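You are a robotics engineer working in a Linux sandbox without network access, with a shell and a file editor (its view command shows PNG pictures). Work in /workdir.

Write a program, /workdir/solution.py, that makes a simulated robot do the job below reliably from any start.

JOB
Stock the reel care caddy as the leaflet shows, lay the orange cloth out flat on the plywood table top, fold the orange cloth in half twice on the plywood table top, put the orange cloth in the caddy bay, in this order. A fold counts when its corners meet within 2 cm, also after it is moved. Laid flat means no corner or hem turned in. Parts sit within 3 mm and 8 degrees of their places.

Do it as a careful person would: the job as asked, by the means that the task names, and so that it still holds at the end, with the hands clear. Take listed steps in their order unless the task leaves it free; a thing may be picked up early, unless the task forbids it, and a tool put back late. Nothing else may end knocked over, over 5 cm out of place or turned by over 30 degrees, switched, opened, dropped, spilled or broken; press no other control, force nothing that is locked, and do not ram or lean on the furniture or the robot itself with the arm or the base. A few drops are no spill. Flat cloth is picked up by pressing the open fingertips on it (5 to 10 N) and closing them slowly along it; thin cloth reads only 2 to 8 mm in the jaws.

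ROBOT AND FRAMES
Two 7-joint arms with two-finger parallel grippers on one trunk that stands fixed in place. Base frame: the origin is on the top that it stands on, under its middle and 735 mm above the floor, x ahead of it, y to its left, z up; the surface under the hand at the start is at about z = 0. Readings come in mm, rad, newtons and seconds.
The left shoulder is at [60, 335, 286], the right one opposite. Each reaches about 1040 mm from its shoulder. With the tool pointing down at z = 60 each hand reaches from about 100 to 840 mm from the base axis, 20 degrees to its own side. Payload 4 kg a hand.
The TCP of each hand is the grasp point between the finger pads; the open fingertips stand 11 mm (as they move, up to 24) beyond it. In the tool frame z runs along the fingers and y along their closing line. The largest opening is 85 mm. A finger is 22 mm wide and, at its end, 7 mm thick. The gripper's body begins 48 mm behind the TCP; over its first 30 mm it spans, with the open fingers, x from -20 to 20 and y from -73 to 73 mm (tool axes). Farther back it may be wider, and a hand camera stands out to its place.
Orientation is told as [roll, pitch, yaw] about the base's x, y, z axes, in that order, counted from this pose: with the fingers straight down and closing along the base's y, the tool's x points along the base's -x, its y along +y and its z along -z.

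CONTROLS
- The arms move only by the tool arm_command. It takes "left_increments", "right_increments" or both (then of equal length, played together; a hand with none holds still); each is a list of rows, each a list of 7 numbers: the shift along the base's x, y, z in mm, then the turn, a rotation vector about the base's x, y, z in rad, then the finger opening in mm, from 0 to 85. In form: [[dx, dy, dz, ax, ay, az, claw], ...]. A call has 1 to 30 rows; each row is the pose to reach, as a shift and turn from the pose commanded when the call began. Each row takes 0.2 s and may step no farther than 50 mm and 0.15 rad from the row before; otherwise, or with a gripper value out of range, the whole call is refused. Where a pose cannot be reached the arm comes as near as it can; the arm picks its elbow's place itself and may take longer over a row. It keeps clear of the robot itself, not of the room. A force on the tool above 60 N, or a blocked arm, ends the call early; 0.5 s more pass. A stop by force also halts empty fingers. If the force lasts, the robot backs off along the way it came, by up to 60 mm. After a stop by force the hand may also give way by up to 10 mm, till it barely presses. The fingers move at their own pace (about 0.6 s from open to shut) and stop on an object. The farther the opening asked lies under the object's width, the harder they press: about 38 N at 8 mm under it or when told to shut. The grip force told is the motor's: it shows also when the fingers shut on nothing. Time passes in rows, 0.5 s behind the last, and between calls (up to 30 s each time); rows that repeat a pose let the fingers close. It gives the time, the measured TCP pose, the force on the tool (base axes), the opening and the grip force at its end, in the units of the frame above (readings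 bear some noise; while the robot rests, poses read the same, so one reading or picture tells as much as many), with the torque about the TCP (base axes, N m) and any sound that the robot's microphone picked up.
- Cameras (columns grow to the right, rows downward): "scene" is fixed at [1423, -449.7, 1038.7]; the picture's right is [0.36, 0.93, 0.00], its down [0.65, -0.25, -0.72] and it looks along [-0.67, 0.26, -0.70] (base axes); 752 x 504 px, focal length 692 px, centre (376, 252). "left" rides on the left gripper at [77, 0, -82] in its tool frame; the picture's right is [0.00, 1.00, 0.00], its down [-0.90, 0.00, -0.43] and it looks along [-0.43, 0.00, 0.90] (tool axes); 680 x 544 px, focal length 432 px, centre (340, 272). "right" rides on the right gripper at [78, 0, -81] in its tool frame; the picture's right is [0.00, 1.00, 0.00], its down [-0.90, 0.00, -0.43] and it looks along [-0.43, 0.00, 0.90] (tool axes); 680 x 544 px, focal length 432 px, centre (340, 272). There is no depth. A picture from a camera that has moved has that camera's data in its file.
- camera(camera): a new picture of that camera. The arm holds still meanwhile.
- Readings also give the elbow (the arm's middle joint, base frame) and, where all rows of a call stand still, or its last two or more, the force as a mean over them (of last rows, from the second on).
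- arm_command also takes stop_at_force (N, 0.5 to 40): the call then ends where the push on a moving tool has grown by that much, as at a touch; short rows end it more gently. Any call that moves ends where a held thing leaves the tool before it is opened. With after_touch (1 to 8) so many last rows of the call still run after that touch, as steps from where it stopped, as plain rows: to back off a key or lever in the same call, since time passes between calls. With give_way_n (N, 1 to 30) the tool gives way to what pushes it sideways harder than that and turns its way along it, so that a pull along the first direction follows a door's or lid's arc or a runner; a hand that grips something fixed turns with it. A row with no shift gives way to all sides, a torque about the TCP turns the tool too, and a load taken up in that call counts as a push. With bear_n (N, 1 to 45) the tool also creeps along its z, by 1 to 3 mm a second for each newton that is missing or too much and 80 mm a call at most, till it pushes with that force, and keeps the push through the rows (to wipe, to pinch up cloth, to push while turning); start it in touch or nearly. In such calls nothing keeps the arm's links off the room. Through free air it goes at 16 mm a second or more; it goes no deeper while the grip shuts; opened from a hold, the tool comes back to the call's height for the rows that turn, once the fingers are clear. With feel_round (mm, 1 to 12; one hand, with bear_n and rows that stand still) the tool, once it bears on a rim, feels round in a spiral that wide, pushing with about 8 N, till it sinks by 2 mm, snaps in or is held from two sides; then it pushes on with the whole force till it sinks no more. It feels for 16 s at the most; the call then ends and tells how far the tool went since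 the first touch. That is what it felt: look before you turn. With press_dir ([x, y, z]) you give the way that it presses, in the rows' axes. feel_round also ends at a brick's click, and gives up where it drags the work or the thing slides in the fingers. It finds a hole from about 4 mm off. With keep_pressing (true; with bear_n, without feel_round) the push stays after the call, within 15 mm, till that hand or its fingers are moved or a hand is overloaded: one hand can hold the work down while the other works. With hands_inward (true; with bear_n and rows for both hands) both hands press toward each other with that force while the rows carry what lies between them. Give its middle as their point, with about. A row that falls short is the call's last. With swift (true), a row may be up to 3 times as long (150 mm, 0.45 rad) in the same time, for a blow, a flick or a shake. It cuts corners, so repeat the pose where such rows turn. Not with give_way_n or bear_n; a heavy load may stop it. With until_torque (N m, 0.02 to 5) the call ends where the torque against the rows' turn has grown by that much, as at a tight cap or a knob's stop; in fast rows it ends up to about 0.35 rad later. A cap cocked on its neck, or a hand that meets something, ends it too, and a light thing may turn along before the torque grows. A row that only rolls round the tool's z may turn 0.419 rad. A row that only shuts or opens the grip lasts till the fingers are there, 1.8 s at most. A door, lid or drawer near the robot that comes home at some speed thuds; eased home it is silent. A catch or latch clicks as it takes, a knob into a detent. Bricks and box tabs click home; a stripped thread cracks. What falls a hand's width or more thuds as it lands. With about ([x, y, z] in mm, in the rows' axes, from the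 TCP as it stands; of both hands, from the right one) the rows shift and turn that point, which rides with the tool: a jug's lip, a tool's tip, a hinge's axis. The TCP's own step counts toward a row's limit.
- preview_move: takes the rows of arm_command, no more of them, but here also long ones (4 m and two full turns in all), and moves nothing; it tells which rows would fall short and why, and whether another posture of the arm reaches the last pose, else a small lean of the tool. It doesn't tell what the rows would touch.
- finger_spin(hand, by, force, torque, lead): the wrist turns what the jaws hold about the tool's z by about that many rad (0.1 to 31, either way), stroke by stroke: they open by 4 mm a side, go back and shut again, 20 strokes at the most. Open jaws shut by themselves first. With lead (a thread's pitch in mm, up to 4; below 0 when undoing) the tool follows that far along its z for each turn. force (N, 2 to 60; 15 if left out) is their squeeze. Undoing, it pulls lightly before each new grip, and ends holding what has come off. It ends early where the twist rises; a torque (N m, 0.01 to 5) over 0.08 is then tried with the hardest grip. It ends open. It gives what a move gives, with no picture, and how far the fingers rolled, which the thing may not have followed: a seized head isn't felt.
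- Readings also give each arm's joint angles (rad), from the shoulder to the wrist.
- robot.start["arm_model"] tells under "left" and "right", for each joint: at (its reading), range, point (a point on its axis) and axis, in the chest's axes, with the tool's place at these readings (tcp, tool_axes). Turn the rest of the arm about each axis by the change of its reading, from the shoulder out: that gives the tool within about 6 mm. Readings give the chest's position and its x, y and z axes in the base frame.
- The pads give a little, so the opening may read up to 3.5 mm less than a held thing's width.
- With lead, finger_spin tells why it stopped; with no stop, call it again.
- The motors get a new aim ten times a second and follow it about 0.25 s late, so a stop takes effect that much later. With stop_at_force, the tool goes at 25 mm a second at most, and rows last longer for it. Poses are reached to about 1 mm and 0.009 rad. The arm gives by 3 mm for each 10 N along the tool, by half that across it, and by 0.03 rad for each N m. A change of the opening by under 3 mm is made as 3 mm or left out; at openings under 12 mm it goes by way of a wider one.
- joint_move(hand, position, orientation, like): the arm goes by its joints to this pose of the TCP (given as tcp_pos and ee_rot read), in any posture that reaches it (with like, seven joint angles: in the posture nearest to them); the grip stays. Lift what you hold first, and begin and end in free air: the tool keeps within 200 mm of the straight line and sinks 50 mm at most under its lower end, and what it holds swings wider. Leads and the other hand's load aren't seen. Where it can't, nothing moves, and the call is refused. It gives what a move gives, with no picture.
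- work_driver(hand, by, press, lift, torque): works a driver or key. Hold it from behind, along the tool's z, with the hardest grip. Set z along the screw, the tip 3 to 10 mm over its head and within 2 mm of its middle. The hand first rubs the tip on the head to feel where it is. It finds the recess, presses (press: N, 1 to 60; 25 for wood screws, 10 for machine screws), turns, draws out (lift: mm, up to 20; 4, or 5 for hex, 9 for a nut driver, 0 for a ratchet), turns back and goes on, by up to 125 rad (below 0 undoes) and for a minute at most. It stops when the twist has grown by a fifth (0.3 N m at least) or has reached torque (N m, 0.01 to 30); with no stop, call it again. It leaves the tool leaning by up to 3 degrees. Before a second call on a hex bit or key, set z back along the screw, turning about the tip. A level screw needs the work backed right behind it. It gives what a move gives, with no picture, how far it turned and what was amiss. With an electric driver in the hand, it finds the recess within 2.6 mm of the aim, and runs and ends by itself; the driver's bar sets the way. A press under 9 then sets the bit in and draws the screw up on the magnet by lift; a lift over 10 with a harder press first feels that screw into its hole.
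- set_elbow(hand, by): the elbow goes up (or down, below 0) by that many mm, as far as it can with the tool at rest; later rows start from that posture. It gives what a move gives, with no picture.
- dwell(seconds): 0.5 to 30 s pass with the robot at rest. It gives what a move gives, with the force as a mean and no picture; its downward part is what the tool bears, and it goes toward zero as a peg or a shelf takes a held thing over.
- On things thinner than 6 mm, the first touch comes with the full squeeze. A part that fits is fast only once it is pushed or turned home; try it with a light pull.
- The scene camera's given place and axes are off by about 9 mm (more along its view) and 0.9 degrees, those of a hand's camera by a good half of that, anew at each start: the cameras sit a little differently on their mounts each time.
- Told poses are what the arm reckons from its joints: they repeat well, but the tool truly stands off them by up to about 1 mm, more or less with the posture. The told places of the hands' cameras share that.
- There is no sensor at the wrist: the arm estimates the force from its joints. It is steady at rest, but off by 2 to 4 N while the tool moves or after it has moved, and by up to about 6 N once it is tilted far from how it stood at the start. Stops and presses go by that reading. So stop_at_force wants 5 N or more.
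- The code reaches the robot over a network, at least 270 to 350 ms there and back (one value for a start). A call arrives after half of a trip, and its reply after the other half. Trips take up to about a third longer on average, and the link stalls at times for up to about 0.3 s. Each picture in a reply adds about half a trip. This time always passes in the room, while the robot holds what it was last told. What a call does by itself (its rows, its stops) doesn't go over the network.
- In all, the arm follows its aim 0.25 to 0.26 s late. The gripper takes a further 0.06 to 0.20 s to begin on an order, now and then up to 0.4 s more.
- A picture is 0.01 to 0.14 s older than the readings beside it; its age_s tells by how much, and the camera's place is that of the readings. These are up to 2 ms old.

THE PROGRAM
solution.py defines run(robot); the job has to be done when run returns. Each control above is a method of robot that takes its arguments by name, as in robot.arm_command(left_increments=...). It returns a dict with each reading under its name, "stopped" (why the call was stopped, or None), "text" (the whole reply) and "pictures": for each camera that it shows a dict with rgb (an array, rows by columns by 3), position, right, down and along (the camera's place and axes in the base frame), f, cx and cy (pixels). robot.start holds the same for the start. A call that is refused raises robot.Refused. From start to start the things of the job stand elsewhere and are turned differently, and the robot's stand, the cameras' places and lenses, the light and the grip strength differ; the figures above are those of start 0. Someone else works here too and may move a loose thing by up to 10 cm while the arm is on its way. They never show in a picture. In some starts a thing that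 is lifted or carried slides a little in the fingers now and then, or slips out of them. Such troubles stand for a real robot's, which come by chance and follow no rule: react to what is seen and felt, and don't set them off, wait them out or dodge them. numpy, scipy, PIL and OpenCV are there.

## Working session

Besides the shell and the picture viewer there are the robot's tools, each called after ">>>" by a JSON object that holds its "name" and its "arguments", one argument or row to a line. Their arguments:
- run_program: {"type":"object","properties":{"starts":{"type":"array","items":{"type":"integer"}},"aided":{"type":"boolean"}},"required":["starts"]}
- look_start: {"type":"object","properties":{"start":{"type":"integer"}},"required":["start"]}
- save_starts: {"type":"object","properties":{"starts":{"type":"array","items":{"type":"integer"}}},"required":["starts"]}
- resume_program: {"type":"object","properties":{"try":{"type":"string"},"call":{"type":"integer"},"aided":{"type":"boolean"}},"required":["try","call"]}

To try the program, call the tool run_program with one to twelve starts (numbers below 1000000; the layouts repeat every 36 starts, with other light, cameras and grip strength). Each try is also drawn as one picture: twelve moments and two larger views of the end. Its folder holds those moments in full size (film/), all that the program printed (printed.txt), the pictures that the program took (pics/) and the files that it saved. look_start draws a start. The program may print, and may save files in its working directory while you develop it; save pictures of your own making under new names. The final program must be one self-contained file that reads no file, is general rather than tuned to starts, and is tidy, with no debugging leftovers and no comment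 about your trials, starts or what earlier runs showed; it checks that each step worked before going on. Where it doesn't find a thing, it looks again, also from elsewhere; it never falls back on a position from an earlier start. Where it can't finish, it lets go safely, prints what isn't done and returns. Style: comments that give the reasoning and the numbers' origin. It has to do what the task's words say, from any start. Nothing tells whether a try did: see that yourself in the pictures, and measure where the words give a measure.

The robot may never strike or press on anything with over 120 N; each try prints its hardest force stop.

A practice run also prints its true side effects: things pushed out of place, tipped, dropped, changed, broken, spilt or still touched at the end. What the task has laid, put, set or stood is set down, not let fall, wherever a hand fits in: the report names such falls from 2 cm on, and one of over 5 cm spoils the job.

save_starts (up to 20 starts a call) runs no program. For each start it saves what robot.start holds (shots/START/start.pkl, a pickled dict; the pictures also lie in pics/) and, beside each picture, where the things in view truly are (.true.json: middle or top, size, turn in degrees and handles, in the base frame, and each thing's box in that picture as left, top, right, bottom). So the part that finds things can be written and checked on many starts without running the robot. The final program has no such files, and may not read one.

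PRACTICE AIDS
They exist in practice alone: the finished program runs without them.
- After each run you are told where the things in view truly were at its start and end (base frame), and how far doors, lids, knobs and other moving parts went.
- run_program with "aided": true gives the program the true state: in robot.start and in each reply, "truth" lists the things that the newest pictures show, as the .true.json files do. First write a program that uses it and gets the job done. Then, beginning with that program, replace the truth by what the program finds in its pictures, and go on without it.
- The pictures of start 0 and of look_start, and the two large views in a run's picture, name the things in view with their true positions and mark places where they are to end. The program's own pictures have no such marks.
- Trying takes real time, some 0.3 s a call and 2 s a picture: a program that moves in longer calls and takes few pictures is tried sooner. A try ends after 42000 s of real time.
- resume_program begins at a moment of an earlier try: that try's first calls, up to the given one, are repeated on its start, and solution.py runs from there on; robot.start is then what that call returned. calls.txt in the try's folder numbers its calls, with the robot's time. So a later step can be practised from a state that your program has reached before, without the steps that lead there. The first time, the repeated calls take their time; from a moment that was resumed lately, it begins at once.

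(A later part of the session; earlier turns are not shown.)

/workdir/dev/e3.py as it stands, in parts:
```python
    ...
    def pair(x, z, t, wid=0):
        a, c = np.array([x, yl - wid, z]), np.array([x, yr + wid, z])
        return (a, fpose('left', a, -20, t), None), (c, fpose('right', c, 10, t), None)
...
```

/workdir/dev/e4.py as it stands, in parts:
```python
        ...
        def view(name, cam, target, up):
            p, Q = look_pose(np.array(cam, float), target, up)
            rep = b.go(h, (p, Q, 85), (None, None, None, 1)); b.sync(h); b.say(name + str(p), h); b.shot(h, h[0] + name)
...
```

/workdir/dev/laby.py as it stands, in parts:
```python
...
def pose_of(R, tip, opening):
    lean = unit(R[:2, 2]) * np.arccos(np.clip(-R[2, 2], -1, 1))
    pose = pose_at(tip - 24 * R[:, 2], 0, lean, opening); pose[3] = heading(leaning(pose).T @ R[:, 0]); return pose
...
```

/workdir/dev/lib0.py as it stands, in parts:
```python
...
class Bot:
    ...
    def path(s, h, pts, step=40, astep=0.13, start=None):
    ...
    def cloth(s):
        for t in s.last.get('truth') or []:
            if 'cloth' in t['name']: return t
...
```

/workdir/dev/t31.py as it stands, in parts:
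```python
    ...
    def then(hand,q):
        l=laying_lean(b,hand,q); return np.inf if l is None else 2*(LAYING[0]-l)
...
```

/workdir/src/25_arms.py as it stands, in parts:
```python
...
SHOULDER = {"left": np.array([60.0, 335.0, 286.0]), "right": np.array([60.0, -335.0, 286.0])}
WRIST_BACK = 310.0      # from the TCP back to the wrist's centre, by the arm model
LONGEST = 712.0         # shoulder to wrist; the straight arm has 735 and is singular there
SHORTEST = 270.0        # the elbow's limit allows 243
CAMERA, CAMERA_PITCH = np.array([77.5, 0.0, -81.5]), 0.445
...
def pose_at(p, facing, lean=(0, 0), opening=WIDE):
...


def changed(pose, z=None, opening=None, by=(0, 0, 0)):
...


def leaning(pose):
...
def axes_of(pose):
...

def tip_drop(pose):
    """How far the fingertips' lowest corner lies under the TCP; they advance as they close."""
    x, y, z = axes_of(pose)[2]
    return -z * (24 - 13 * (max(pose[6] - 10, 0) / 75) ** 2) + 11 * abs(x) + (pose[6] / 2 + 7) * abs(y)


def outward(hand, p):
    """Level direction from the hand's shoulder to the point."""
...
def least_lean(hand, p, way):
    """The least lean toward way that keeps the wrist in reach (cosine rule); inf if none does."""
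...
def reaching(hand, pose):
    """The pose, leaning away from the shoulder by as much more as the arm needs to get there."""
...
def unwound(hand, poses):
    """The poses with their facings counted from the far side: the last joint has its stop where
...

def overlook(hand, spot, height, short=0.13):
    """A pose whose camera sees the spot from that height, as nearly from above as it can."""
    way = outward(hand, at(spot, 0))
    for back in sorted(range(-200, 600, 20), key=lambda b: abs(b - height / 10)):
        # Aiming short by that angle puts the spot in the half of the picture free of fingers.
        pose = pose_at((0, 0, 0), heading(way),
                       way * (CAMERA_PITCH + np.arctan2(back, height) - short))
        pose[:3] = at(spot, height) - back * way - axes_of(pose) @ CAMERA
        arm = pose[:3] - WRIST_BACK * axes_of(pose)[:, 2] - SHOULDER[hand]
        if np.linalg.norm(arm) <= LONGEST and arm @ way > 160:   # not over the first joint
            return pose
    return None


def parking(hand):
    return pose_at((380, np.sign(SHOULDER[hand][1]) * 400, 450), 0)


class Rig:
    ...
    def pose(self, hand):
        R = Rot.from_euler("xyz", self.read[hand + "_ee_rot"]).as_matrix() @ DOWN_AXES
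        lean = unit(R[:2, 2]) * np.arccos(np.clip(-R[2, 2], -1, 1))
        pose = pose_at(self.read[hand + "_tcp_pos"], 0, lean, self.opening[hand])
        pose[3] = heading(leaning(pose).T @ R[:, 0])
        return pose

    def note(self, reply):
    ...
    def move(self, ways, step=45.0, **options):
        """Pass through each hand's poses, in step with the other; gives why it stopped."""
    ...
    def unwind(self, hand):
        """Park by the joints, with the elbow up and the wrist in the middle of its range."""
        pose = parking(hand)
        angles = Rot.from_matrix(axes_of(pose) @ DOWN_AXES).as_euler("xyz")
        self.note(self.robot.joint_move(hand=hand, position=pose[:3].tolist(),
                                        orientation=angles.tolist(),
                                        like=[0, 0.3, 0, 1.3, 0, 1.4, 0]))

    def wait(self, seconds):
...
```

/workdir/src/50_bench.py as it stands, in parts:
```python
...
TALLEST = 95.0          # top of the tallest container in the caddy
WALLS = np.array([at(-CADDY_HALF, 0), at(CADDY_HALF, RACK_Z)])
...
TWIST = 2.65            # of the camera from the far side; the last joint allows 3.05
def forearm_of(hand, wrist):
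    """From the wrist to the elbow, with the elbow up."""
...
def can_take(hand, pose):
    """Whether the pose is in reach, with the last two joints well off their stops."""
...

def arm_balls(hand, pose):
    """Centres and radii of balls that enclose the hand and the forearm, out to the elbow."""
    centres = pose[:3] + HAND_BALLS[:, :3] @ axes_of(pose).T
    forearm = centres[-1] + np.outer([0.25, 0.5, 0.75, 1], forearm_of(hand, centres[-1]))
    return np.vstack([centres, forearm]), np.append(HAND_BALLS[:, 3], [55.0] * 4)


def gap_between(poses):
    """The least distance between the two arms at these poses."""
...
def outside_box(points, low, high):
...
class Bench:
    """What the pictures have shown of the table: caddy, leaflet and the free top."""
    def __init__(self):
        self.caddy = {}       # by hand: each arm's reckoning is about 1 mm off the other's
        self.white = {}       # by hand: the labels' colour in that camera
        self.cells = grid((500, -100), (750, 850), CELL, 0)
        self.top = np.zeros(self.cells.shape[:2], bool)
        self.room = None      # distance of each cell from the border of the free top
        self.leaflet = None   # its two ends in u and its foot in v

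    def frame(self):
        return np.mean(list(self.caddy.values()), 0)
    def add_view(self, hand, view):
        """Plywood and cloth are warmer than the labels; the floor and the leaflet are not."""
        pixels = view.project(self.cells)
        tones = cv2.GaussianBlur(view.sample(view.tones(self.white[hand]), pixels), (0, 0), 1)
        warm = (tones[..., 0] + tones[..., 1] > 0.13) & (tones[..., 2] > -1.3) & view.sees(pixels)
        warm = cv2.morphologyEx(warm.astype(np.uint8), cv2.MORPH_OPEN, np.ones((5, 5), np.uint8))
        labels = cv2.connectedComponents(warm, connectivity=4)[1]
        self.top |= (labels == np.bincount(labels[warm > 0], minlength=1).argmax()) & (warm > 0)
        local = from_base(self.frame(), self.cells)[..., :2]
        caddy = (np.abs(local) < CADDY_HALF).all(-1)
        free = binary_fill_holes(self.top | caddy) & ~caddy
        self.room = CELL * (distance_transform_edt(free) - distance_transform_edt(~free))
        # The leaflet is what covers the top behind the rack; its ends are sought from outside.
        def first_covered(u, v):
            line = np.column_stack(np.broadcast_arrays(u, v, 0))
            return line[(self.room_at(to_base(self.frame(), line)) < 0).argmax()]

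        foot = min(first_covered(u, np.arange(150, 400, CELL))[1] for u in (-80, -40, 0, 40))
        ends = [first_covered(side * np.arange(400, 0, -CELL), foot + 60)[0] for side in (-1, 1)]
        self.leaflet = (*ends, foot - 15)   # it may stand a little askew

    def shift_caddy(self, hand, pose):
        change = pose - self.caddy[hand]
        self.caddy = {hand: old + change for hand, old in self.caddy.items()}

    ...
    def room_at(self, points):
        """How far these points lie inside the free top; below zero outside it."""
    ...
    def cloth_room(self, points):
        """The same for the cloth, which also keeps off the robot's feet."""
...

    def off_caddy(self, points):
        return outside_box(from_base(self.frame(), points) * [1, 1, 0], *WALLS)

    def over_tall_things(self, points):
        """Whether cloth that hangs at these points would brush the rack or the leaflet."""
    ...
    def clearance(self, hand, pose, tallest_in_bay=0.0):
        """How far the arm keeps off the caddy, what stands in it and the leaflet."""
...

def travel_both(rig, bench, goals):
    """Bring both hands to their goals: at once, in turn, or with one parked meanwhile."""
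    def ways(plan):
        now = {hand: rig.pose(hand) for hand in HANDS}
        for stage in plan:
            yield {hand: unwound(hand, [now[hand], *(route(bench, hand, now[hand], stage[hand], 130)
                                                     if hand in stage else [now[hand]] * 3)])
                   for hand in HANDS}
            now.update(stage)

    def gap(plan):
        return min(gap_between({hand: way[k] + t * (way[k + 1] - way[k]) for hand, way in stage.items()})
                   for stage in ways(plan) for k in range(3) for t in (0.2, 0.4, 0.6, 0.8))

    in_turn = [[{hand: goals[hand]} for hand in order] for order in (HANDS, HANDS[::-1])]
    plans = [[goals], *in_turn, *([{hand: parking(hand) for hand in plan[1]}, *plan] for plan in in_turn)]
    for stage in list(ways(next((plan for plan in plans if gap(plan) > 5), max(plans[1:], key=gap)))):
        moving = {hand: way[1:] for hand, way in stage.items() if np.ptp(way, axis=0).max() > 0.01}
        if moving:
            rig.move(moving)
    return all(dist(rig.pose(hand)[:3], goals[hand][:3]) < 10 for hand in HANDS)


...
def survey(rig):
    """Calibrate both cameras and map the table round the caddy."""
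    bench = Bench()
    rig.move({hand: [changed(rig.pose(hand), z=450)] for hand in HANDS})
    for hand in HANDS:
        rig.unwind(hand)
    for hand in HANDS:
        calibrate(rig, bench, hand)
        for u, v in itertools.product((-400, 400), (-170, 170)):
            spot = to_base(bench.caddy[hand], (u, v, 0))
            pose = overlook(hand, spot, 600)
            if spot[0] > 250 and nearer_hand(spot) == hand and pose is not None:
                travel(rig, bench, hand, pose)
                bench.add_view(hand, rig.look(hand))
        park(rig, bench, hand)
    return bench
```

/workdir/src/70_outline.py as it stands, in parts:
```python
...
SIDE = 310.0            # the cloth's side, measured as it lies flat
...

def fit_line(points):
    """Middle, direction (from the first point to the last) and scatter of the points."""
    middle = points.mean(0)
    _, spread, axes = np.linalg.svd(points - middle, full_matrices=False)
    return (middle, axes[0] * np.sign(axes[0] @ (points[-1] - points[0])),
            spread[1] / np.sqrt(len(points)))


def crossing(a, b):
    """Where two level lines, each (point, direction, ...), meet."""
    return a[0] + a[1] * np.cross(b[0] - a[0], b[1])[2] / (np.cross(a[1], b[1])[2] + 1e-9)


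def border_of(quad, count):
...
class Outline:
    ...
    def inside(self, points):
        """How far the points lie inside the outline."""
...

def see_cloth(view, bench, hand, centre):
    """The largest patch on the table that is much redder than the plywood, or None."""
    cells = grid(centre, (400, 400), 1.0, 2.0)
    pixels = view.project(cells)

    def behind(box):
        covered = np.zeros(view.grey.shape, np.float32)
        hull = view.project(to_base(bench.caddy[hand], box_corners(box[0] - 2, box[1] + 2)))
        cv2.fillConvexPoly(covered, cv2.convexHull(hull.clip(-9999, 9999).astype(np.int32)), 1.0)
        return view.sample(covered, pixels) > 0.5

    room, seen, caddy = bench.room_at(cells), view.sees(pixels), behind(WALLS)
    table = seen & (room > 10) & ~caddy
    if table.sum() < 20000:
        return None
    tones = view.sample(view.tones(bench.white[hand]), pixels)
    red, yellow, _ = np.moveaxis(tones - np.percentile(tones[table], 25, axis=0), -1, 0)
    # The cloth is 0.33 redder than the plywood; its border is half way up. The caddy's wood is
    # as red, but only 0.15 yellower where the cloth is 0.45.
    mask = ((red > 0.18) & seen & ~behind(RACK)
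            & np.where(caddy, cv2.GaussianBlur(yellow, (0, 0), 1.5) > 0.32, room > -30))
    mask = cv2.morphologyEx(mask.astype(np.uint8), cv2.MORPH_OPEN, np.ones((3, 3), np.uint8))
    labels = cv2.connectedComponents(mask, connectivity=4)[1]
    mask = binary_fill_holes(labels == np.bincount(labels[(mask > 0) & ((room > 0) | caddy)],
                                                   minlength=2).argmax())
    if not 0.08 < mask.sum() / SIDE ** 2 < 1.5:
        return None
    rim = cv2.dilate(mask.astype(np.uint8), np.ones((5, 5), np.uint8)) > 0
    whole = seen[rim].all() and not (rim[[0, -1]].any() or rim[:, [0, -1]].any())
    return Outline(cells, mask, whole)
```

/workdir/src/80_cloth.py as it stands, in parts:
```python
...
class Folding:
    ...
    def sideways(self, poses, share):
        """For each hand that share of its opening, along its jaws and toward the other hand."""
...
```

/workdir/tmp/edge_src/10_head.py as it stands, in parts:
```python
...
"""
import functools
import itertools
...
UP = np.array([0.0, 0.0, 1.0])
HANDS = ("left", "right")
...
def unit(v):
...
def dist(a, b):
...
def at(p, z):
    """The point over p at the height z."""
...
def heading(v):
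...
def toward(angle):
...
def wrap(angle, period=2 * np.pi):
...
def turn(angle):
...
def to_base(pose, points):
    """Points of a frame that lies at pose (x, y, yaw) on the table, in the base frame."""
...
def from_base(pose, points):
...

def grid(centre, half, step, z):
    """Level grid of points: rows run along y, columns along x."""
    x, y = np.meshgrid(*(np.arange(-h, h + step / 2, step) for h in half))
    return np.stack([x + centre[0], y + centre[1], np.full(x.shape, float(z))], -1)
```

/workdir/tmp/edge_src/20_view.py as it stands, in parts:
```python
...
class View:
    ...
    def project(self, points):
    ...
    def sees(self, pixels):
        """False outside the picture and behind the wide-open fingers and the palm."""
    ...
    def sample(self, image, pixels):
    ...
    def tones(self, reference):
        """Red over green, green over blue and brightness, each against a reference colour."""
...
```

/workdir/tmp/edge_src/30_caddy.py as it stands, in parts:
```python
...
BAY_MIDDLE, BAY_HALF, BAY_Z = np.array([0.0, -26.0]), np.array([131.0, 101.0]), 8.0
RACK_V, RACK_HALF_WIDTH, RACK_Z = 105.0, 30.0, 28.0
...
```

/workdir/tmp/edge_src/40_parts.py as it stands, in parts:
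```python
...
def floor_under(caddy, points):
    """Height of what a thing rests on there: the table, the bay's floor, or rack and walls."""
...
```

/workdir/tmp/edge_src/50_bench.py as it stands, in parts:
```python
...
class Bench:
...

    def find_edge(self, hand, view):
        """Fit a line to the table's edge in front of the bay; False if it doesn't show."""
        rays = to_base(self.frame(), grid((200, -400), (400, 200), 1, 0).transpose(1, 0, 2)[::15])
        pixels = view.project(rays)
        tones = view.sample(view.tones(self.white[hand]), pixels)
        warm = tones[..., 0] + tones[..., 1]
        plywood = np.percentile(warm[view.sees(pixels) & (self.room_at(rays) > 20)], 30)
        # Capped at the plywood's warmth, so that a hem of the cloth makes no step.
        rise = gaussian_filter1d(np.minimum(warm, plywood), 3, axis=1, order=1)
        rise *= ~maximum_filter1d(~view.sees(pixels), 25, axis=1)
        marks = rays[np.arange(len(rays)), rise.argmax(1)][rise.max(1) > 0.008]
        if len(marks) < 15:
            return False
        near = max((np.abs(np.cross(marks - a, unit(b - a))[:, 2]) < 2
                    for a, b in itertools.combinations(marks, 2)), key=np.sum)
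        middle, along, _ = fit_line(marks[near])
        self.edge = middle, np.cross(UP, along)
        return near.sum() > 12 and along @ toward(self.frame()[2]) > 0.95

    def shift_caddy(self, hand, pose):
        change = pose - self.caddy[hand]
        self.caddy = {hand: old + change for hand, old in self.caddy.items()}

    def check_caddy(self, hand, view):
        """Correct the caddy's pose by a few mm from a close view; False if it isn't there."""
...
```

```bash
cd /workdir; cp -r src tmp/src_before_pipeline; python3 - <<'E'
def sub(p,a,b,n=1):
    s=open(p).read(); assert s.count(a)>=1,(p,a); open(p,'w').write(s.replace(a,b) if n==0 else s.replace(a,b,n))
def cut(p,a,b):
    s=open(p).read(); i=s.index(a); j=s.index(b,i) if b else len(s); open(p,'w').write(s[:i]+s[j:]); return s[i:j]

# ---- head: line fitting is needed by the bench too
t=cut('src/70_outline.py','def fit_line','def crossing')
sub('src/10_head.py','def grid(',t+'def grid(')

# ---- arms
cut('src/25_arms.py','def overlook','def parking')
sub('src/25_arms.py','def tip_drop(pose):','''def pose_of(p, R, opening):
    """The pose that has the tool's axes R."""
    pose = pose_at(p, 0, unit(R[:2, 2]) * np.arccos(np.clip(-R[2, 2], -1, 1)), opening)
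    pose[3] = heading(leaning(pose).T @ R[:, 0])
    return pose


def tip_drop(pose):''')
sub('src/25_arms.py','''        lean = unit(R[:2, 2]) * np.arccos(np.clip(-R[2, 2], -1, 1))
        pose = pose_at(self.read[hand + "_tcp_pos"], 0, lean, self.opening[hand])
        pose[3] = heading(leaning(pose).T @ R[:, 0])
        return pose
''','''        return pose_of(self.read[hand + "_tcp_pos"], R, self.opening[hand])
''')
sub('src/25_arms.py','''        self.note(self.robot.joint_move(hand=hand, position=pose[:3].tolist(),
                                        orientation=angles.tolist(),
                                        like=[0, 0.3, 0, 1.3, 0, 1.4, 0]))
''','''        # It is refused while the other arm is in the way.
        with contextlib.suppress(self.robot.Refused):
            self.note(self.robot.joint_move(hand=hand, position=pose[:3].tolist(),
                                            orientation=angles.tolist(),
                                            like=[0, 0.3, 0, 1.3, 0, 1.4, 0]))

    def raise_elbow(self, hand, height):
        sunk = height - self.read[hand + "_elbow"][2]
        if sunk > 30:
            with contextlib.suppress(self.robot.Refused):
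                self.note(self.robot.set_elbow(hand=hand, by=float(sunk)))
''')
sub('src/10_head.py','import functools','import contextlib\nimport functools')

# ---- bench
p='src/50_bench.py'
sub(p,'def arm_balls(','''def overlook(hand, spot, height, short=0.13):
    """A pose whose camera sees the spot from that height, as nearly from above as it can."""
    way = outward(hand, at(spot, 0))
    for back in sorted(range(-200, 600, 20), key=lambda b: abs(b - height / 10)):
        # Aiming short by that angle puts the spot in the half of the picture free of fingers.
        pose = pose_at((0, 0, 0), heading(way), way * (CAMERA_PITCH + np.arctan2(back, height) - short))
        pose[:3] = at(spot, height) - back * way - axes_of(pose) @ CAMERA
        fingers = axes_of(pose)[:, 2]
        wrist = pose[:3] - WRIST_BACK * fingers
        # Not over the first joint, nor with the wrist straight: the elbow would swing aside.
        if (SHORTEST < dist(wrist, SHOULDER[hand]) <= LONGEST and (wrist - SHOULDER[hand]) @ way > 160
                and unit(forearm_of(hand, wrist)) @ fingers > -0.92):
            return pose
    return None


def arm_balls(''')
sub(p,'''        self.leaflet = None   # its two ends in u and its foot in v
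''','''        self.leaflet = None   # its two ends in u and its foot in v
        self.edge = None      # a point on the table's edge in front of the bay, and the way in
''')
sub(p,'''& (warm > 0)
        local =''','''& (warm > 0)
        self.map_room()
        self.find_edge(hand, view)

    def map_room(self):
        local =''')
sub(p,'''    def shift_caddy(''','''    def find_edge(self, hand, view):
        """Fit a line to the table's edge in front of the bay, if the view shows enough of it."""
        rays = to_base(self.frame(), grid((200, -400), (400, 200), 1, 0).transpose(1, 0, 2)[::10])
        pixels = view.project(rays)
        seen, warm = view.sees(pixels), view.sample(view.tones(self.white[hand]), pixels)[..., :2].sum(-1)
        table = warm[seen & (self.room_at(rays) > 20)]
        if len(table) < 1000:
            return
        # The edge is the steepest rise from the floor to the plywood, where no cloth lies on it.
        plywood = np.percentile(table, 20)
        rise = gaussian_filter1d(np.minimum(warm, plywood), 2, axis=1, order=1)
        rise *= ~maximum_filter1d(~seen | (warm > plywood + 0.4), 25, axis=1)
        marks = rays[np.arange(len(rays)), rise.argmax(1)][rise.max(1) > 0.02]
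        lines = [np.abs(np.cross(marks - a, unit(b - a))[:, 2]) < 1.5
                 for a, b in itertools.combinations(marks[::2], 2)]
        if lines and max(map(np.sum, lines)) > 14:
            middle, along, _ = fit_line(marks[max(lines, key=np.sum)])
            if along @ toward(self.frame()[2]) > 0.8:
                self.edge = middle, np.cross(UP, along)

    def overhang(self, points):
        return (self.edge[0] - points) @ self.edge[1]

    def shift_caddy(''')
sub(p,'''    def off_caddy(self, points):
        return outside_box(from_base(self.frame(), points) * [1, 1, 0], *WALLS)
''','''    def sliding_room(self, points):
        """The same for cloth that may jut over the front edge."""
        return self.cloth_room(points + np.maximum(self.overhang(points) + 90, 0)[..., None] * self.edge[1])
''')
sub(p,'''def travel_both(rig, bench, goals):
    """Bring both hands to their goals: at once, in turn, or with one parked meanwhile."""
''','''def travel_both(rig, bench, goals, afresh=False):
    """Bring both empty hands to their goals: at once, in turn, or with one parked meanwhile."""
''')
sub(p,'''    in_turn = [[''','''    for hand in HANDS:   # all plans count on raised elbows
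        rig.raise_elbow(hand, arm_balls(hand, rig.pose(hand))[0][-1, 2])
    in_turn = [[''')
sub(p,'''    return all(dist(rig.pose(hand)[:3], goals[hand][:3]) < 10 for hand in HANDS)
''','''    if all(dist(rig.pose(hand)[:3], goals[hand][:3]) < 10 for hand in HANDS):
        return True
    if afresh:
        return False
    unwind_both(rig)   # a joint has met its stop, or one arm the other
    return travel_both(rig, bench, goals, True)


def unwind_both(rig):
    rig.move({hand: [reaching(hand, changed(rig.pose(hand), z=450))] for hand in HANDS})
    for hand in HANDS * 2:
        if dist(rig.pose(hand)[:3], parking(hand)[:3]) > 20 or abs(rig.read[hand + "_joint angles"][2]) > 0.6:
            rig.unwind(hand)
''')
sub(p,'''    rig.move({hand: [changed(rig.pose(hand), z=450)] for hand in HANDS})
    for hand in HANDS:
        rig.unwind(hand)
    for hand in HANDS:
        calibrate''','''    unwind_both(rig)
    for hand in HANDS:
        calibrate''')

# ---- outline
p='src/70_outline.py'
sub(p,'cells = grid(centre, (400, 400), 1.0, 2.0)','cells = grid(centre, (400, 400), 1.0, min(floor_under(bench.frame(), at(centre, 0)), BAY_Z) + 2)')
sub(p,'def see_cloth(view, bench, hand, centre):','def see_cloth(view, bench, hand, centre, least=0.08):')
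sub(p,'''    if table.sum() < 20000:''','''    if table.sum() < 2.5 * least * SIDE ** 2:''')
sub(p,'if not 0.08 < mask.sum()','if not least < mask.sum()')
s=open(p).read().rstrip()+'''


def landed_corner(view, outline, corner, trail, aside):
    """Marks on the hem and on the side of a corner that should lie there, from the view past
    the fingers that hold the upper layer. trail leads into the cloth, aside out of it."""
    def marks(starts, way):
        rays = starts[:, None] + np.arange(-55, 56)[:, None] * way
        first = (outline.inside(rays) > 0).argmax(1)
        found = rays[np.arange(len(rays)), first]
        return found[(first > 0) & view.sees(view.project(found - 5 * way))]

    hem = marks(corner - np.outer(np.arange(40, 85, 5), aside), trail)
    if len(hem) < 6:
        return None
    back = np.median((hem - corner) @ trail)
    side = marks(corner + np.outer(back + np.arange(12, 35, 4), trail), -aside)
    return (hem, np.median(side, 0)) if len(side) > 3 else None


'''
open(p,'w').write(s)
E
grep -n "def floor_under" -A14 src/40_parts.py
cat > src/75_plan.py <<'E'
# ------------------------------------------------------- planning to hang and lay the cloth

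PINCH = 40.0            # opening of a pinch; it takes half of that up into the jaws
PINCH_INSET = 27.0      # from a corner along its hem: nearer, the pinch leaves the corner creased

# One way to hang the cloth from two pinches and lay it down: the span between them, how far
# behind them it comes to lie, its length then, how much farther back its lower hem lands, and the
# pinches' path (behind and over their last place). Down a slope the hem trails from its first
# touch, and the drag pulls it straight. For the fold they pass over the lower half, and come back.
Drape = namedtuple("Drape", "span behind length landing path")
SPREAD = Drape(200.0, 295.0, SIDE, 40.0, ((375, 323), (315, 273), (55, 40), (15, 18), (0, 14)))
FOLD = Drape(220.0, 146.0, SIDE / 2, -85.0, ((-110, 320), (-79, 280), (154, 145), (135, 128),
                                             (90, 103), (45, 62), (12, 25), (0, 14)))

# Where the held line comes to rest: its middle, its heading, and the way the cloth trails.
Lane = namedtuple("Lane", "middle heading trail")
Spot = namedtuple("Spot", "cost point closing")


def fingertip(pose):
    """The spot that the shut fingers pinch: of leaning ones it is toward their lower edge."""
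    x, _, z = axes_of(pose).T
    return pose[:3] + 24 * z - 8 * np.clip(x[2] / 0.15, -1, 1) * x


def tips_at(point, facing, lean, opening=0.0):
    pose = pose_at(point, facing, lean, opening)
    return changed(pose, by=point - fingertip(pose))


def touching(point, facing, lean, opening):
    """The pose whose fingertips just touch one layer of cloth there."""
    pose = tips_at(point, facing, lean, opening)
    return changed(pose, z=point[2] + 1 + tip_drop(pose))


def twist(hand, pose):
    return abs(wrap(pose[3] - heading(outward(hand, pose))))


def workable(bench, poses, margin=8):
    return (all(can_take(hand, pose) and bench.clearance(hand, pose) > margin
                for hand, pose in poses.items()) and (len(poses) < 2 or gap_between(poses) > 6))


def cheapest(options, count=None):
    return sorted(options, key=lambda option: option[0])[:count]


def least_cost(options, most):
    return min([most, *(option[0] for option in options)])


def pinch_poses(bench, hand, spots, sides=(-1, 1)):
    """(cost, pose) of pinches there. Both fingertips must touch, so they lean only sideways."""
    options = []
    for (cost, point, closing), side in itertools.product(spots, sides):
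        facing = closing + side * np.pi / 2
        floors = floor_under(bench.frame(), point + np.outer([-1, 0, 1], toward(closing)) * (PINCH / 2 + 14))
        if (twist(hand, pose_at(point, facing)) < TWIST and dist(point[:2], SHOULDER[hand][:2]) < 940
                and floors.max() == floors.min() < RACK_Z):
            for lean in np.radians(np.arange(-42, 43, 7)):
                pose = touching(at(point, floors[0]), facing, toward(facing) * lean, PINCH)
                # Bench.clearance takes the bay as filled to the brim.
                if workable(bench, {hand: changed(pose, by=UP * RACK_Z * (floors[0] > 0))}, 4):
                    options.append((cost + 3 * lean ** 2 + 0.03 * twist(hand, pose) ** 2, pose))
    return cheapest(options)


def pinch_pairs(bench, ends, count, sides=(-1, 1)):
    """The cheapest (cost, poses by hand) for a hand at one of the spots of each end."""
    pairs = []
    for order in (ends, ends[::-1]):
        left, right = (pinch_poses(bench, *job, sides)[:16] for job in zip(HANDS, order))
        pairs += [(a[0] + b[0], dict(zip(HANDS, (a[1], b[1])))) for a in left for b in right]
    return list(itertools.islice((pair for pair in cheapest(pairs) if gap_between(pair[1]) > 12), count))


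def corner_spots(outline, corner, partner, offset):
    """Pinches that far from the tip along its hem, with both fingertips on the cloth."""
    hem = max((turn(side * np.pi / 4) @ corner.inward for side in (-1, 1)),
              key=lambda hem: hem @ (partner - corner.point))
    wanted = corner.point + hem * offset
    points, spots = grid(wanted, (45, 45), 3, 0).reshape(-1, 3), []
    for turned in np.radians(np.arange(-90, 90, 22.5)):
        closing = heading(hem) + turned
        pads = np.array([toward(closing) * s * (PINCH / 2 + 5) + toward(closing + np.pi / 2) * t
                         for s in (-1, 0, 1) for t in (-10, 10)])
        good = points[(outline.inside(points[:, None] + pads) > 2).all(1)]
        if len(good):
            away = np.linalg.norm(good - wanted, axis=1)
            # A ridge along the hem would leave the hem creased under; one across it doesn't.
            spots.append(Spot(away.min() / 30 + 2 * abs(turned), good[away.argmin()], closing))
    return spots


def hem_pinches(bench, quad, outline=None):
    """Pinch pairs at the ends of the quad's first hem, with the cameras turned off the cloth."""
    along, ends = unit(at(quad[1] - quad[0], 0)), []
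    for corner, way in ((quad[0], along), (quad[1], -along)):
        # 13 mm inside the hem, the whole width of the fingertips is on the cloth.
        points = [at(corner, 0) + way * (PINCH_INSET + more) + np.cross(UP, along) * (13 + more / 2)
                  for more in range(0, 30, 2)]
        covered = (p for p in points if outline is None or outline.inside(p - way * (PINCH / 2 + 3)) > 2)
        ends.append([Spot(0, next(covered, points[-1]), heading(along))])
    return pinch_pairs(bench, ends, 2, (-1,))


def each_hem(quad):
    return [np.roll(quad, k, 0) for k in range(4)]


def laid_quad(lane, drape):
    """The corners as the cloth lies then, counterclockwise."""
    return rectangle(lane.middle + lane.trail * (drape.behind - drape.length), lane.trail, drape.length, SIDE)


def rectangle(hem, axis, length, width):
    """The corners, counterclockwise, beginning with the two of the hem whose middle is given."""
    return to_base([*hem[:2], heading(axis)],
                   [[s * length, t * width / 2, 0] for s, t in ((0, 1), (0, -1), (1, -1), (1, 1))])


def laying(lane, drape):
    return [(lane.middle + lane.trail * back + UP * up, lane.heading) for back, up in drape.path]


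class Hold:
    """The hands on the cloth as one frame. A rigid hold keeps the leans of its pinches and only
    nods about their line; otherwise the hands lean as little as they can."""

    def __init__(self, poses, rigid=True):
        self.hands, self.rigid = list(poses), rigid
        tips = np.array([fingertip(pose) for pose in poses.values()])
        self.middle, self.span = at(tips.mean(0), 0), dist(tips[0, :2], tips[-1, :2])
        self.heading = heading(tips[-1] - tips[0]) if self.span else poses[self.hands[0]][3]
        self.facings = [pose[3] - self.heading for pose in poses.values()]
        self.leans = [turn(-self.heading) @ at(pose[4:6], 0) * rigid for pose in poses.values()]

    def poses(self, middle, angle):
        """The hands' poses with the pinches' middle there and their line at that heading."""
        along, across = toward(angle), toward(angle + np.pi / 2)
        for apart in [0] if self.rigid else np.arange(0, 0.9, 0.08):
            poses = {}
            for hand, side, facing, lean in zip(self.hands, (-1, 1), self.facings, self.leans):
                point = middle + along * side * self.span / 2
                way = outward(hand, point)
                way = across * np.sign(across @ way) if self.rigid else way
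                for extra in np.arange(0, 1.3, 0.05):
                    pose = tips_at(point, angle + facing, turn(angle) @ lean + way * extra - along * side * apart)
                    if dist(pose[:3] - WRIST_BACK * axes_of(pose)[:, 2], SHOULDER[hand]) <= LONGEST:
                        break
                poses[hand] = pose
            if len(poses) < 2 or gap_between(poses) > 12:
                break
        return poses

    def turns_over(self, body, lane):
        """1 if cloth that lies toward body from the pinches is turned over in that lane, else -1."""
        return -np.cross(toward(self.heading), body)[2] * np.cross(toward(lane.heading), lane.trail)[2]

    def way_to(self, bench, lane, drape):
        """The (middle, heading) places from the pinches up, over and down the lane; or None."""
        last = self.heading + wrap(lane.heading - self.heading)
        down = laying(lane._replace(heading=last), drape)
        over = [(self.middle + at(down[0][0] - self.middle, 0) * t, self.heading + (last - self.heading) * t)
                for t in np.linspace(0, 1, 7)]

        def brushes(places):
            return bench.over_tall_things(np.array([p + toward(angle) * SIDE * t for p, angle in places
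                                                    for t in np.linspace(-0.5, 0.5, 7)]))

        z = drape.path[0][1] + 15 + TALLEST * brushes(over[1:])
        way = ([(at(self.middle, up), self.heading) for up in (40, z / 2)]
               + [(at(p, z), angle) for p, angle in over] + down)
        checks = [down[-1], *down[:3], way[5], way[2], (at(lane.middle, 130), last)]   # and to leave
        if brushes(down[:3]) or not all(workable(bench, self.poses(*place), 4) for place in checks):
            return None
        return way


class Lanes:
    """The places where cloth can be laid in one way, best first. then(lane) is the cost of
    taking it up from there for the next step."""

    def __init__(self, bench, drape, then):
        self.bench, self.drape, self.then = bench, drape, functools.cache(lambda k: then(self.all[k][1]))
        middles = bench.cells[::4, ::4].reshape(-1, 3)
        middles, self.all = middles[bench.cloth_room(middles) > 25], []
        # From the left hand's pinch to the right hand's is the base's -y, give or take 105 degrees.
        for angle, side in itertools.product(np.radians(np.arange(-195, 16, 15)), (-1, 1)):
            trail = np.cross(UP, toward(angle)) * side
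            quad = laid_quad(Lane(np.zeros(3), angle, trail), drape)
            room, landing = (bench.cloth_room(middles[:, None] + border_of(quad, 5) + trail * back).min(1)
                             for back in (0, drape.landing))
            cost = np.maximum(60 - np.minimum(room, landing + 15), 0) / 20 + 100 * (room < 28) + 100 * (landing < 15)
            for hand, end in zip(HANDS, (-0.5, 0.5)):
                # With the fingers plumb an arm reaches 720 mm; in the air it may lean for more.
                for back, easy in ((0, 700), (drape.path[0][0], 840)):
                    point = middles + toward(angle) * end * drape.span + trail * back
                    reach = np.linalg.norm((point - SHOULDER[hand])[:, :2], axis=1)
                    cost += (np.maximum(np.maximum(reach - easy, 430 - reach), 0) / 130) ** 2
                cost += (np.linalg.norm((middles + quad.mean(0) - SHOULDER[hand])[:, :2], axis=1) / 800) ** 4
            self.all += [(cost[k], Lane(middles[k], angle, trail)) for k in np.argsort(cost)[:10] if cost[k] < 15]
        self.all = cheapest(self.all)

    def best(self, hold, extra=lambda lane: 0):
        """(cost, lane, way) of the best one that these hands can follow; extra is a further cost."""
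        best = 50.0, None, None
        for cost, k in cheapest((cost + 0.25 * abs(wrap(lane.heading - hold.heading)) + extra(lane), k)
                                for k, (cost, lane) in enumerate(self.all)):
            if cost > best[0] - 0.3:
                break
            way = hold.way_to(self.bench, self.all[k][1], self.drape)
            if way and cost + self.then(k) < best[0]:
                best = cost + self.then(k), self.all[k][1], way
        return best


def fold_plans(bench, lanes, quad, outline=None):
    """(cost, quad, poses, lane, way) to fold the cloth from the quad's first hem. The lower half
    lands face down, so that the pinched face is outside and the fingers aren't folded in."""
    plans = []
    for cost, poses in hem_pinches(bench, quad, outline):
        hold = Hold(poses)
        hold.span -= PINCH
        extra, lane, way = lanes.best(hold, lambda lane: 100 * (hold.turns_over(axis_of(quad), lane) > 0))
        if lane:
            return [(cost + extra, quad, poses, lane, way)]
    return plans


def fold_places(bench, lanes):
    """(cost, quad) of places from which the flat cloth can be folded, also if it lies a bit off."""
    middles, leans, places = bench.cells[::2, ::2].reshape(-1, 3), np.radians(np.arange(-42, 43, 7)), []
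    middles = middles[bench.cloth_room(middles) > 20]
    for angle in np.radians(np.arange(0, 360, 15)):
        axis = toward(angle)
        quad = rectangle(np.zeros(3), axis, SIDE, SIDE)
        wrists = (WRIST_BACK + 24) * (np.outer(np.cos(leans), UP) + np.outer(np.sin(leans), axis))

        def strain(hand, corner):
            pinches = middles + corner * (1 - 2 * PINCH_INSET / SIDE) + axis * 13
            spans = np.linalg.norm(pinches[:, None] + wrists - SHOULDER[hand], axis=2)
            return np.where(spans < LONGEST, 3 * leans ** 2 + np.maximum(spans - LONGEST + 30, 0) / 15, 100).min(1)

        room = bench.cloth_room(middles[:, None] + border_of(quad, 8)).min(1)
        cost = np.minimum(*(sum(map(strain, HANDS, ends)) for ends in (quad[:2], quad[1::-1])))
        cost += np.maximum(35 - room, 0) / 15 + 100 * (room < 12)
        for k in np.argsort(cost)[:60:6]:
            plans = fold_plans(bench, lanes, middles[k] + quad) if cost[k] < 10 else []
            if plans:
                places.append((cost[k] + plans[0][0], middles[k] + quad))
                break
    return cheapest(places, 5)


E
cat > src/77_edge.py <<'E'
# -------------------------------------------- planning to take folded cloth by its faces

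# A pinch from above shifts folded layers against each other by 10 mm and more. So folded cloth
# is slid till a hem juts over the table's edge, and is taken there between the flat pads.
# Its four corners are listed counterclockwise, beginning with the two of that hem.
JUT = 25.0              # two layers stand out this far without drooping
PRESS_BACK = 70.0       # the fingertips slide it from there: more cloth before them would buckle

# A hand on a hem: how far its fingers are turned off square, and the side that its camera is on.
Clamp = namedtuple("Clamp", "hand yaw side")


def axis_of(quad):
    """The way from the hem into the cloth."""
    return unit(at(quad[2] + quad[3] - quad[0] - quad[1], 0))


def length_of(quad):
    return dist(quad[:2].mean(0), quad[2:].mean(0))


def hem_first(quad, axis):
    return max(each_hem(quad), key=lambda rolled: axis_of(rolled) @ axis)


def slide_ways(quad, target):
    """(cost, points, headings) of curves for the pressed spot. Cloth that is pulled near one end
    swings in behind like a trailer; what it must be turned beyond that may wrinkle it."""
    axes = axis_of(quad), axis_of(target)
    start, end = (at(q[:2].mean(0), 0) + axis * PRESS_BACK for q, axis in zip((quad, target), axes))
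    length, span, angle = length_of(quad), dist(start, end), heading(axes[0])
    arm, limp = length / 2 - PRESS_BACK, 2 * (length / SIDE) ** 3
    swing = arm / (arm ** 2 + (length ** 2 + dist(*quad[:2]) ** 2) / 12)   # rad for each mm aside
    t = np.linspace(0, 1, 3 + int(max(span / 16, abs(wrap(heading(axes[1]) - angle)) / 0.08)))[:, None]
    for lead, tail in itertools.product((0, 0.35, 0.7), repeat=2):
        points = ((1 - t) ** 3 * start + 3 * (1 - t) ** 2 * t * (start - axes[0] * lead * span)
                  + 3 * (1 - t) * t ** 2 * (end + axes[1] * tail * span) + t ** 3 * end)
        angles, cost = [angle], 0.0
        for x, y, _ in np.diff(points, axis=0):
            c, s = np.cos(angles[-1]), np.sin(angles[-1])
            angles.append(angles[-1] - swing * (c * y - s * x))
            cost += np.hypot(x, y) / 500 + limp * max(c * x + s * y, 0) / 60   # pushing wrinkles it too
        forced = wrap(heading(axes[1]) - angles[-1])
        for first, last in ((0, 1), (0, 0.55), (0.3, 0.7)):
            yield (cost + abs(forced) * (limp + 0.05 / (last - first)), points,
                   angles + forced * np.clip((t[:, 0] - first) / (last - first), 0, 1))


def free_slides(bench, jobs):
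    """Of all ways for these (cost, quad, target), those that keep clear: (cost, target, stations)."""
    for cost, quad, target, points, angles in cheapest(
            (cost + extra, quad, target, points, angles) for cost, quad, target in jobs
            for extra, points, angles in slide_ways(quad, target)):
        border = from_base([*points[0, :2], angles[0]], border_of(quad, 8))
        swept = np.array([to_base([*p[:2], angle], border) for p, angle in zip(points, angles)])
        room, jut = bench.sliding_room(swept).min(1), bench.overhang(swept).max(1)
        if room.min() > min(room[0] - 3, 5) and jut.max() < max(jut[0], JUT) + 12:
            yield cost, target, list(zip(points, angles))


def pressing(bench, hand, stations, turned):
    """Poses with both fingertips on the cloth at each station, or None."""
    poses = []
    for point, angle in stations:
        way = toward(angle + turned)
        way *= np.sign(way @ outward(hand, point))
        lean = least_lean(hand, at(point, 30), way)
        poses.append(touching(at(point, 2), angle + turned, way * min(lean, 1), 70))
        if lean > 0.75 or not workable(bench, {hand: poses[-1]}):
            return None
    return poses


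def slide_plan(bench, jobs):
    """(hand, poses, target) for the best of these (cost, quad, target), or None."""
    for _, target, stations in itertools.islice(free_slides(bench, jobs), 40):
        plans = []
        for hand, turned in itertools.product(HANDS, np.radians(np.arange(0, 360, 30))):
            poses = pressing(bench, hand, stations, turned)
            if poses:
                plans.append((max(np.hypot(*pose[4:6]) + 0.05 * twist(hand, pose) ** 2 for pose in poses)
                              + 0.1 * abs(np.sin(turned)), hand, poses))
        if plans:
            return *cheapest(plans)[0][1:], target
    return None


def clamping(clamp, tip, axis, path, opening=0.0):
    """Poses for each (along the axis, up, degrees) of the path, with the fingertips that far from
    the tip, and the fingers pitched down by that much about the hem."""
    z = turn(clamp.yaw) @ axis
    x = np.cross(z, UP) * clamp.side
    poses = []
    for along, up, degrees in path:
        R = cv2.Rodrigues(np.cross(UP, axis) * np.radians(degrees))[0] @ np.column_stack([x, np.cross(z, x), z])
        poses.append(pose_of(tip + axis * along + UP * up - 24 * R[:, 2], R, opening))
    return poses


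def taking(clamp, tip, axis):
    """From above, round the hem and onto it; 12 degrees keep the lower finger off the table."""
    return clamping(clamp, tip, axis, ((-40, 130, 60), (-45, 60, 25), (-35, 2, 12), (0, 2, 12)), 50)


def folding_over(bench, clamp, tip, axis, depth, length, _):
    """(cost, poses that lay the held hem on the far one, poses that let go). The arch is so low
    that the cloth hangs slack, and what lies on the table stays there."""
    end = length - 2 * depth
    return [(0, clamping(clamp, tip, axis, (
        (8, 25, 45), (30, 52, 80), (70, 75, 90), (130, 85, 90), (190, 75, 90), (end - 40, 52, 92),
        (end - 18, 26, 108), (end - 3, 13, 130))), clamping(clamp, tip + axis * end, axis, (
            (-1, 14, 130), (-1, 14, 130), (35, 14, 130), (45, 80, 110)), 12))]


def into_bay(bench, clamp, tip, axis, depth, length, aside):
    """The same for hanging the cloth and laying it along the bay. It lands 20 mm inside one wall
    and is dragged 40 mm, which pulls it straight."""
    caddy, hang = bench.frame(), length - depth
    for way, pitch in itertools.product((-1, 1), (55, 68)):
        trail = toward(caddy[2]) * way
        middle = to_base(caddy, at(BAY_MIDDLE, BAY_Z)) + np.cross(trail, UP) * aside
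        end = middle + trail * (BAY_HALF[0] - 60 - hang)
        near = middle + trail * np.clip((tip - middle) @ trail, -110, 110)   # round the arm's foot
        lift = clamping(clamp, tip, axis, ((8, 30, 45), (35, 90, 80), (70, hang + 70, 90)))
        over = clamping(clamp, near, unit(axis + trail), ((0, hang + 62, 90),))
        down = clamping(clamp, end, trail, (
            (hang + 50, hang + 55, 90), (hang + 48, hang + 15, 90), (hang + 10, hang - 25, 90),
            (70, 65, 85), (25, 28, pitch / 2 + 45), (0, 11, pitch)))
        leave = clamping(clamp, end, trail, ((-1, 12, pitch), (-1, 12, pitch), (-28, 18, pitch + 7),
                                             (-32, 90, 75)), 16)
        yield (pitch - 55) / 30 + 0.03 * twist(clamp.hand, down[0]) ** 2, lift + over + down, leave


def clamp_plan(bench, quad, aside, then):
    """(cost, hand, poses to take the hem, to lay it, to let go) or None. The hand takes it that
    far to the right of its middle; then is folding_over or into_bay."""
    axis, hem, plans = axis_of(quad), at(quad[:2].mean(0), 0), []
    for yaw, hand, side in itertools.product(np.radians([0, -7, 7, -14, 14, -21, 21, -28, 28, -35, 35]), HANDS, (-1, 1)):
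        if 3 * yaw ** 2 > least_cost(plans, np.inf):
            break
        # The pad is 22 mm wide; its nearer corner stays 4 mm off the table.
        clamp, tip = Clamp(hand, yaw, side), hem + np.cross(axis, UP) * aside
        depth = (bench.overhang(tip) - 4 - 11 * abs(np.sin(yaw))) / (axis @ bench.edge[1])
        take = taking(clamp, tip + axis * depth, axis)
        if all(can_take(hand, pose) for pose in take):
            for cost, lay, leave in then(bench, clamp, tip + axis * depth, axis, depth, length_of(quad), aside):
                knots = unwound(hand, take + lay + leave)
                # Bench.clearance takes the bay as filled to the brim.
                if all(workable(bench, {hand: changed(pose, z=max(pose[2], 70))}, 4)
                       for pose in [*knots, *(knots[1:] + knots[:-1]) / 2]):
                    plans.append((cost + 3 * yaw ** 2 + 0.03 * twist(hand, take[-1]) ** 2, hand, take, lay, leave))
    return cheapest(plans)[0] if plans else None


def edge_places(bench, length, then):
    """(cost, quad) of places at the edge where cloth of that length can be taken, and 20 mm to
    either side of which it can too."""
    middle, inward = bench.edge
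    quads = [rectangle(middle + np.cross(inward, UP) * along - inward * JUT, inward, length, SIDE / 2)
             for along in np.arange(-700, 701, 20)]
    costs = np.array([(bench.sliding_room(border_of(quad, 10)).min() > -10
                       and clamp_plan(bench, quad, 0, then) or [np.inf])[0] for quad in quads])
    return [(cost, quad) for cost, quad in zip(maximum_filter1d(costs, 3), quads) if cost < np.inf]


def at_the_edge(bench, places, jut):
    """The places, moved to where the edge was last seen."""
    inward = bench.edge[1]
    hems = [(cost, at(quad[:2].mean(0), 0), length_of(quad)) for cost, quad in places]
    return [(cost, rectangle(hem + inward * (bench.overhang(hem) - jut), inward, length, SIDE / 2))
            for cost, hem, length in hems]


E
```

```text
193:def floor_under(caddy, points):
194-    """Height of what a thing rests on there: the table, the bay's floor, or rack and walls."""
195-    local = from_base(caddy, points)[..., :2]
196-    floor = np.where((np.abs(local) < CADDY_HALF).all(-1), RACK_Z, 0.0)
197-    return np.where((np.abs(local - BAY_MIDDLE) < BAY_HALF).all(-1), BAY_Z, floor)
198-
199-
200-def places(caddy, centre, half, step):
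201-    """A grid of resting places round the centre."""
202-    points = grid(centre, (half, half), step, 0).reshape(-1, 3)
203-    points[:, 2] = floor_under(caddy, points)
204-    return points
205-
206-
207-def near_paint(view, maps, part, points):
```

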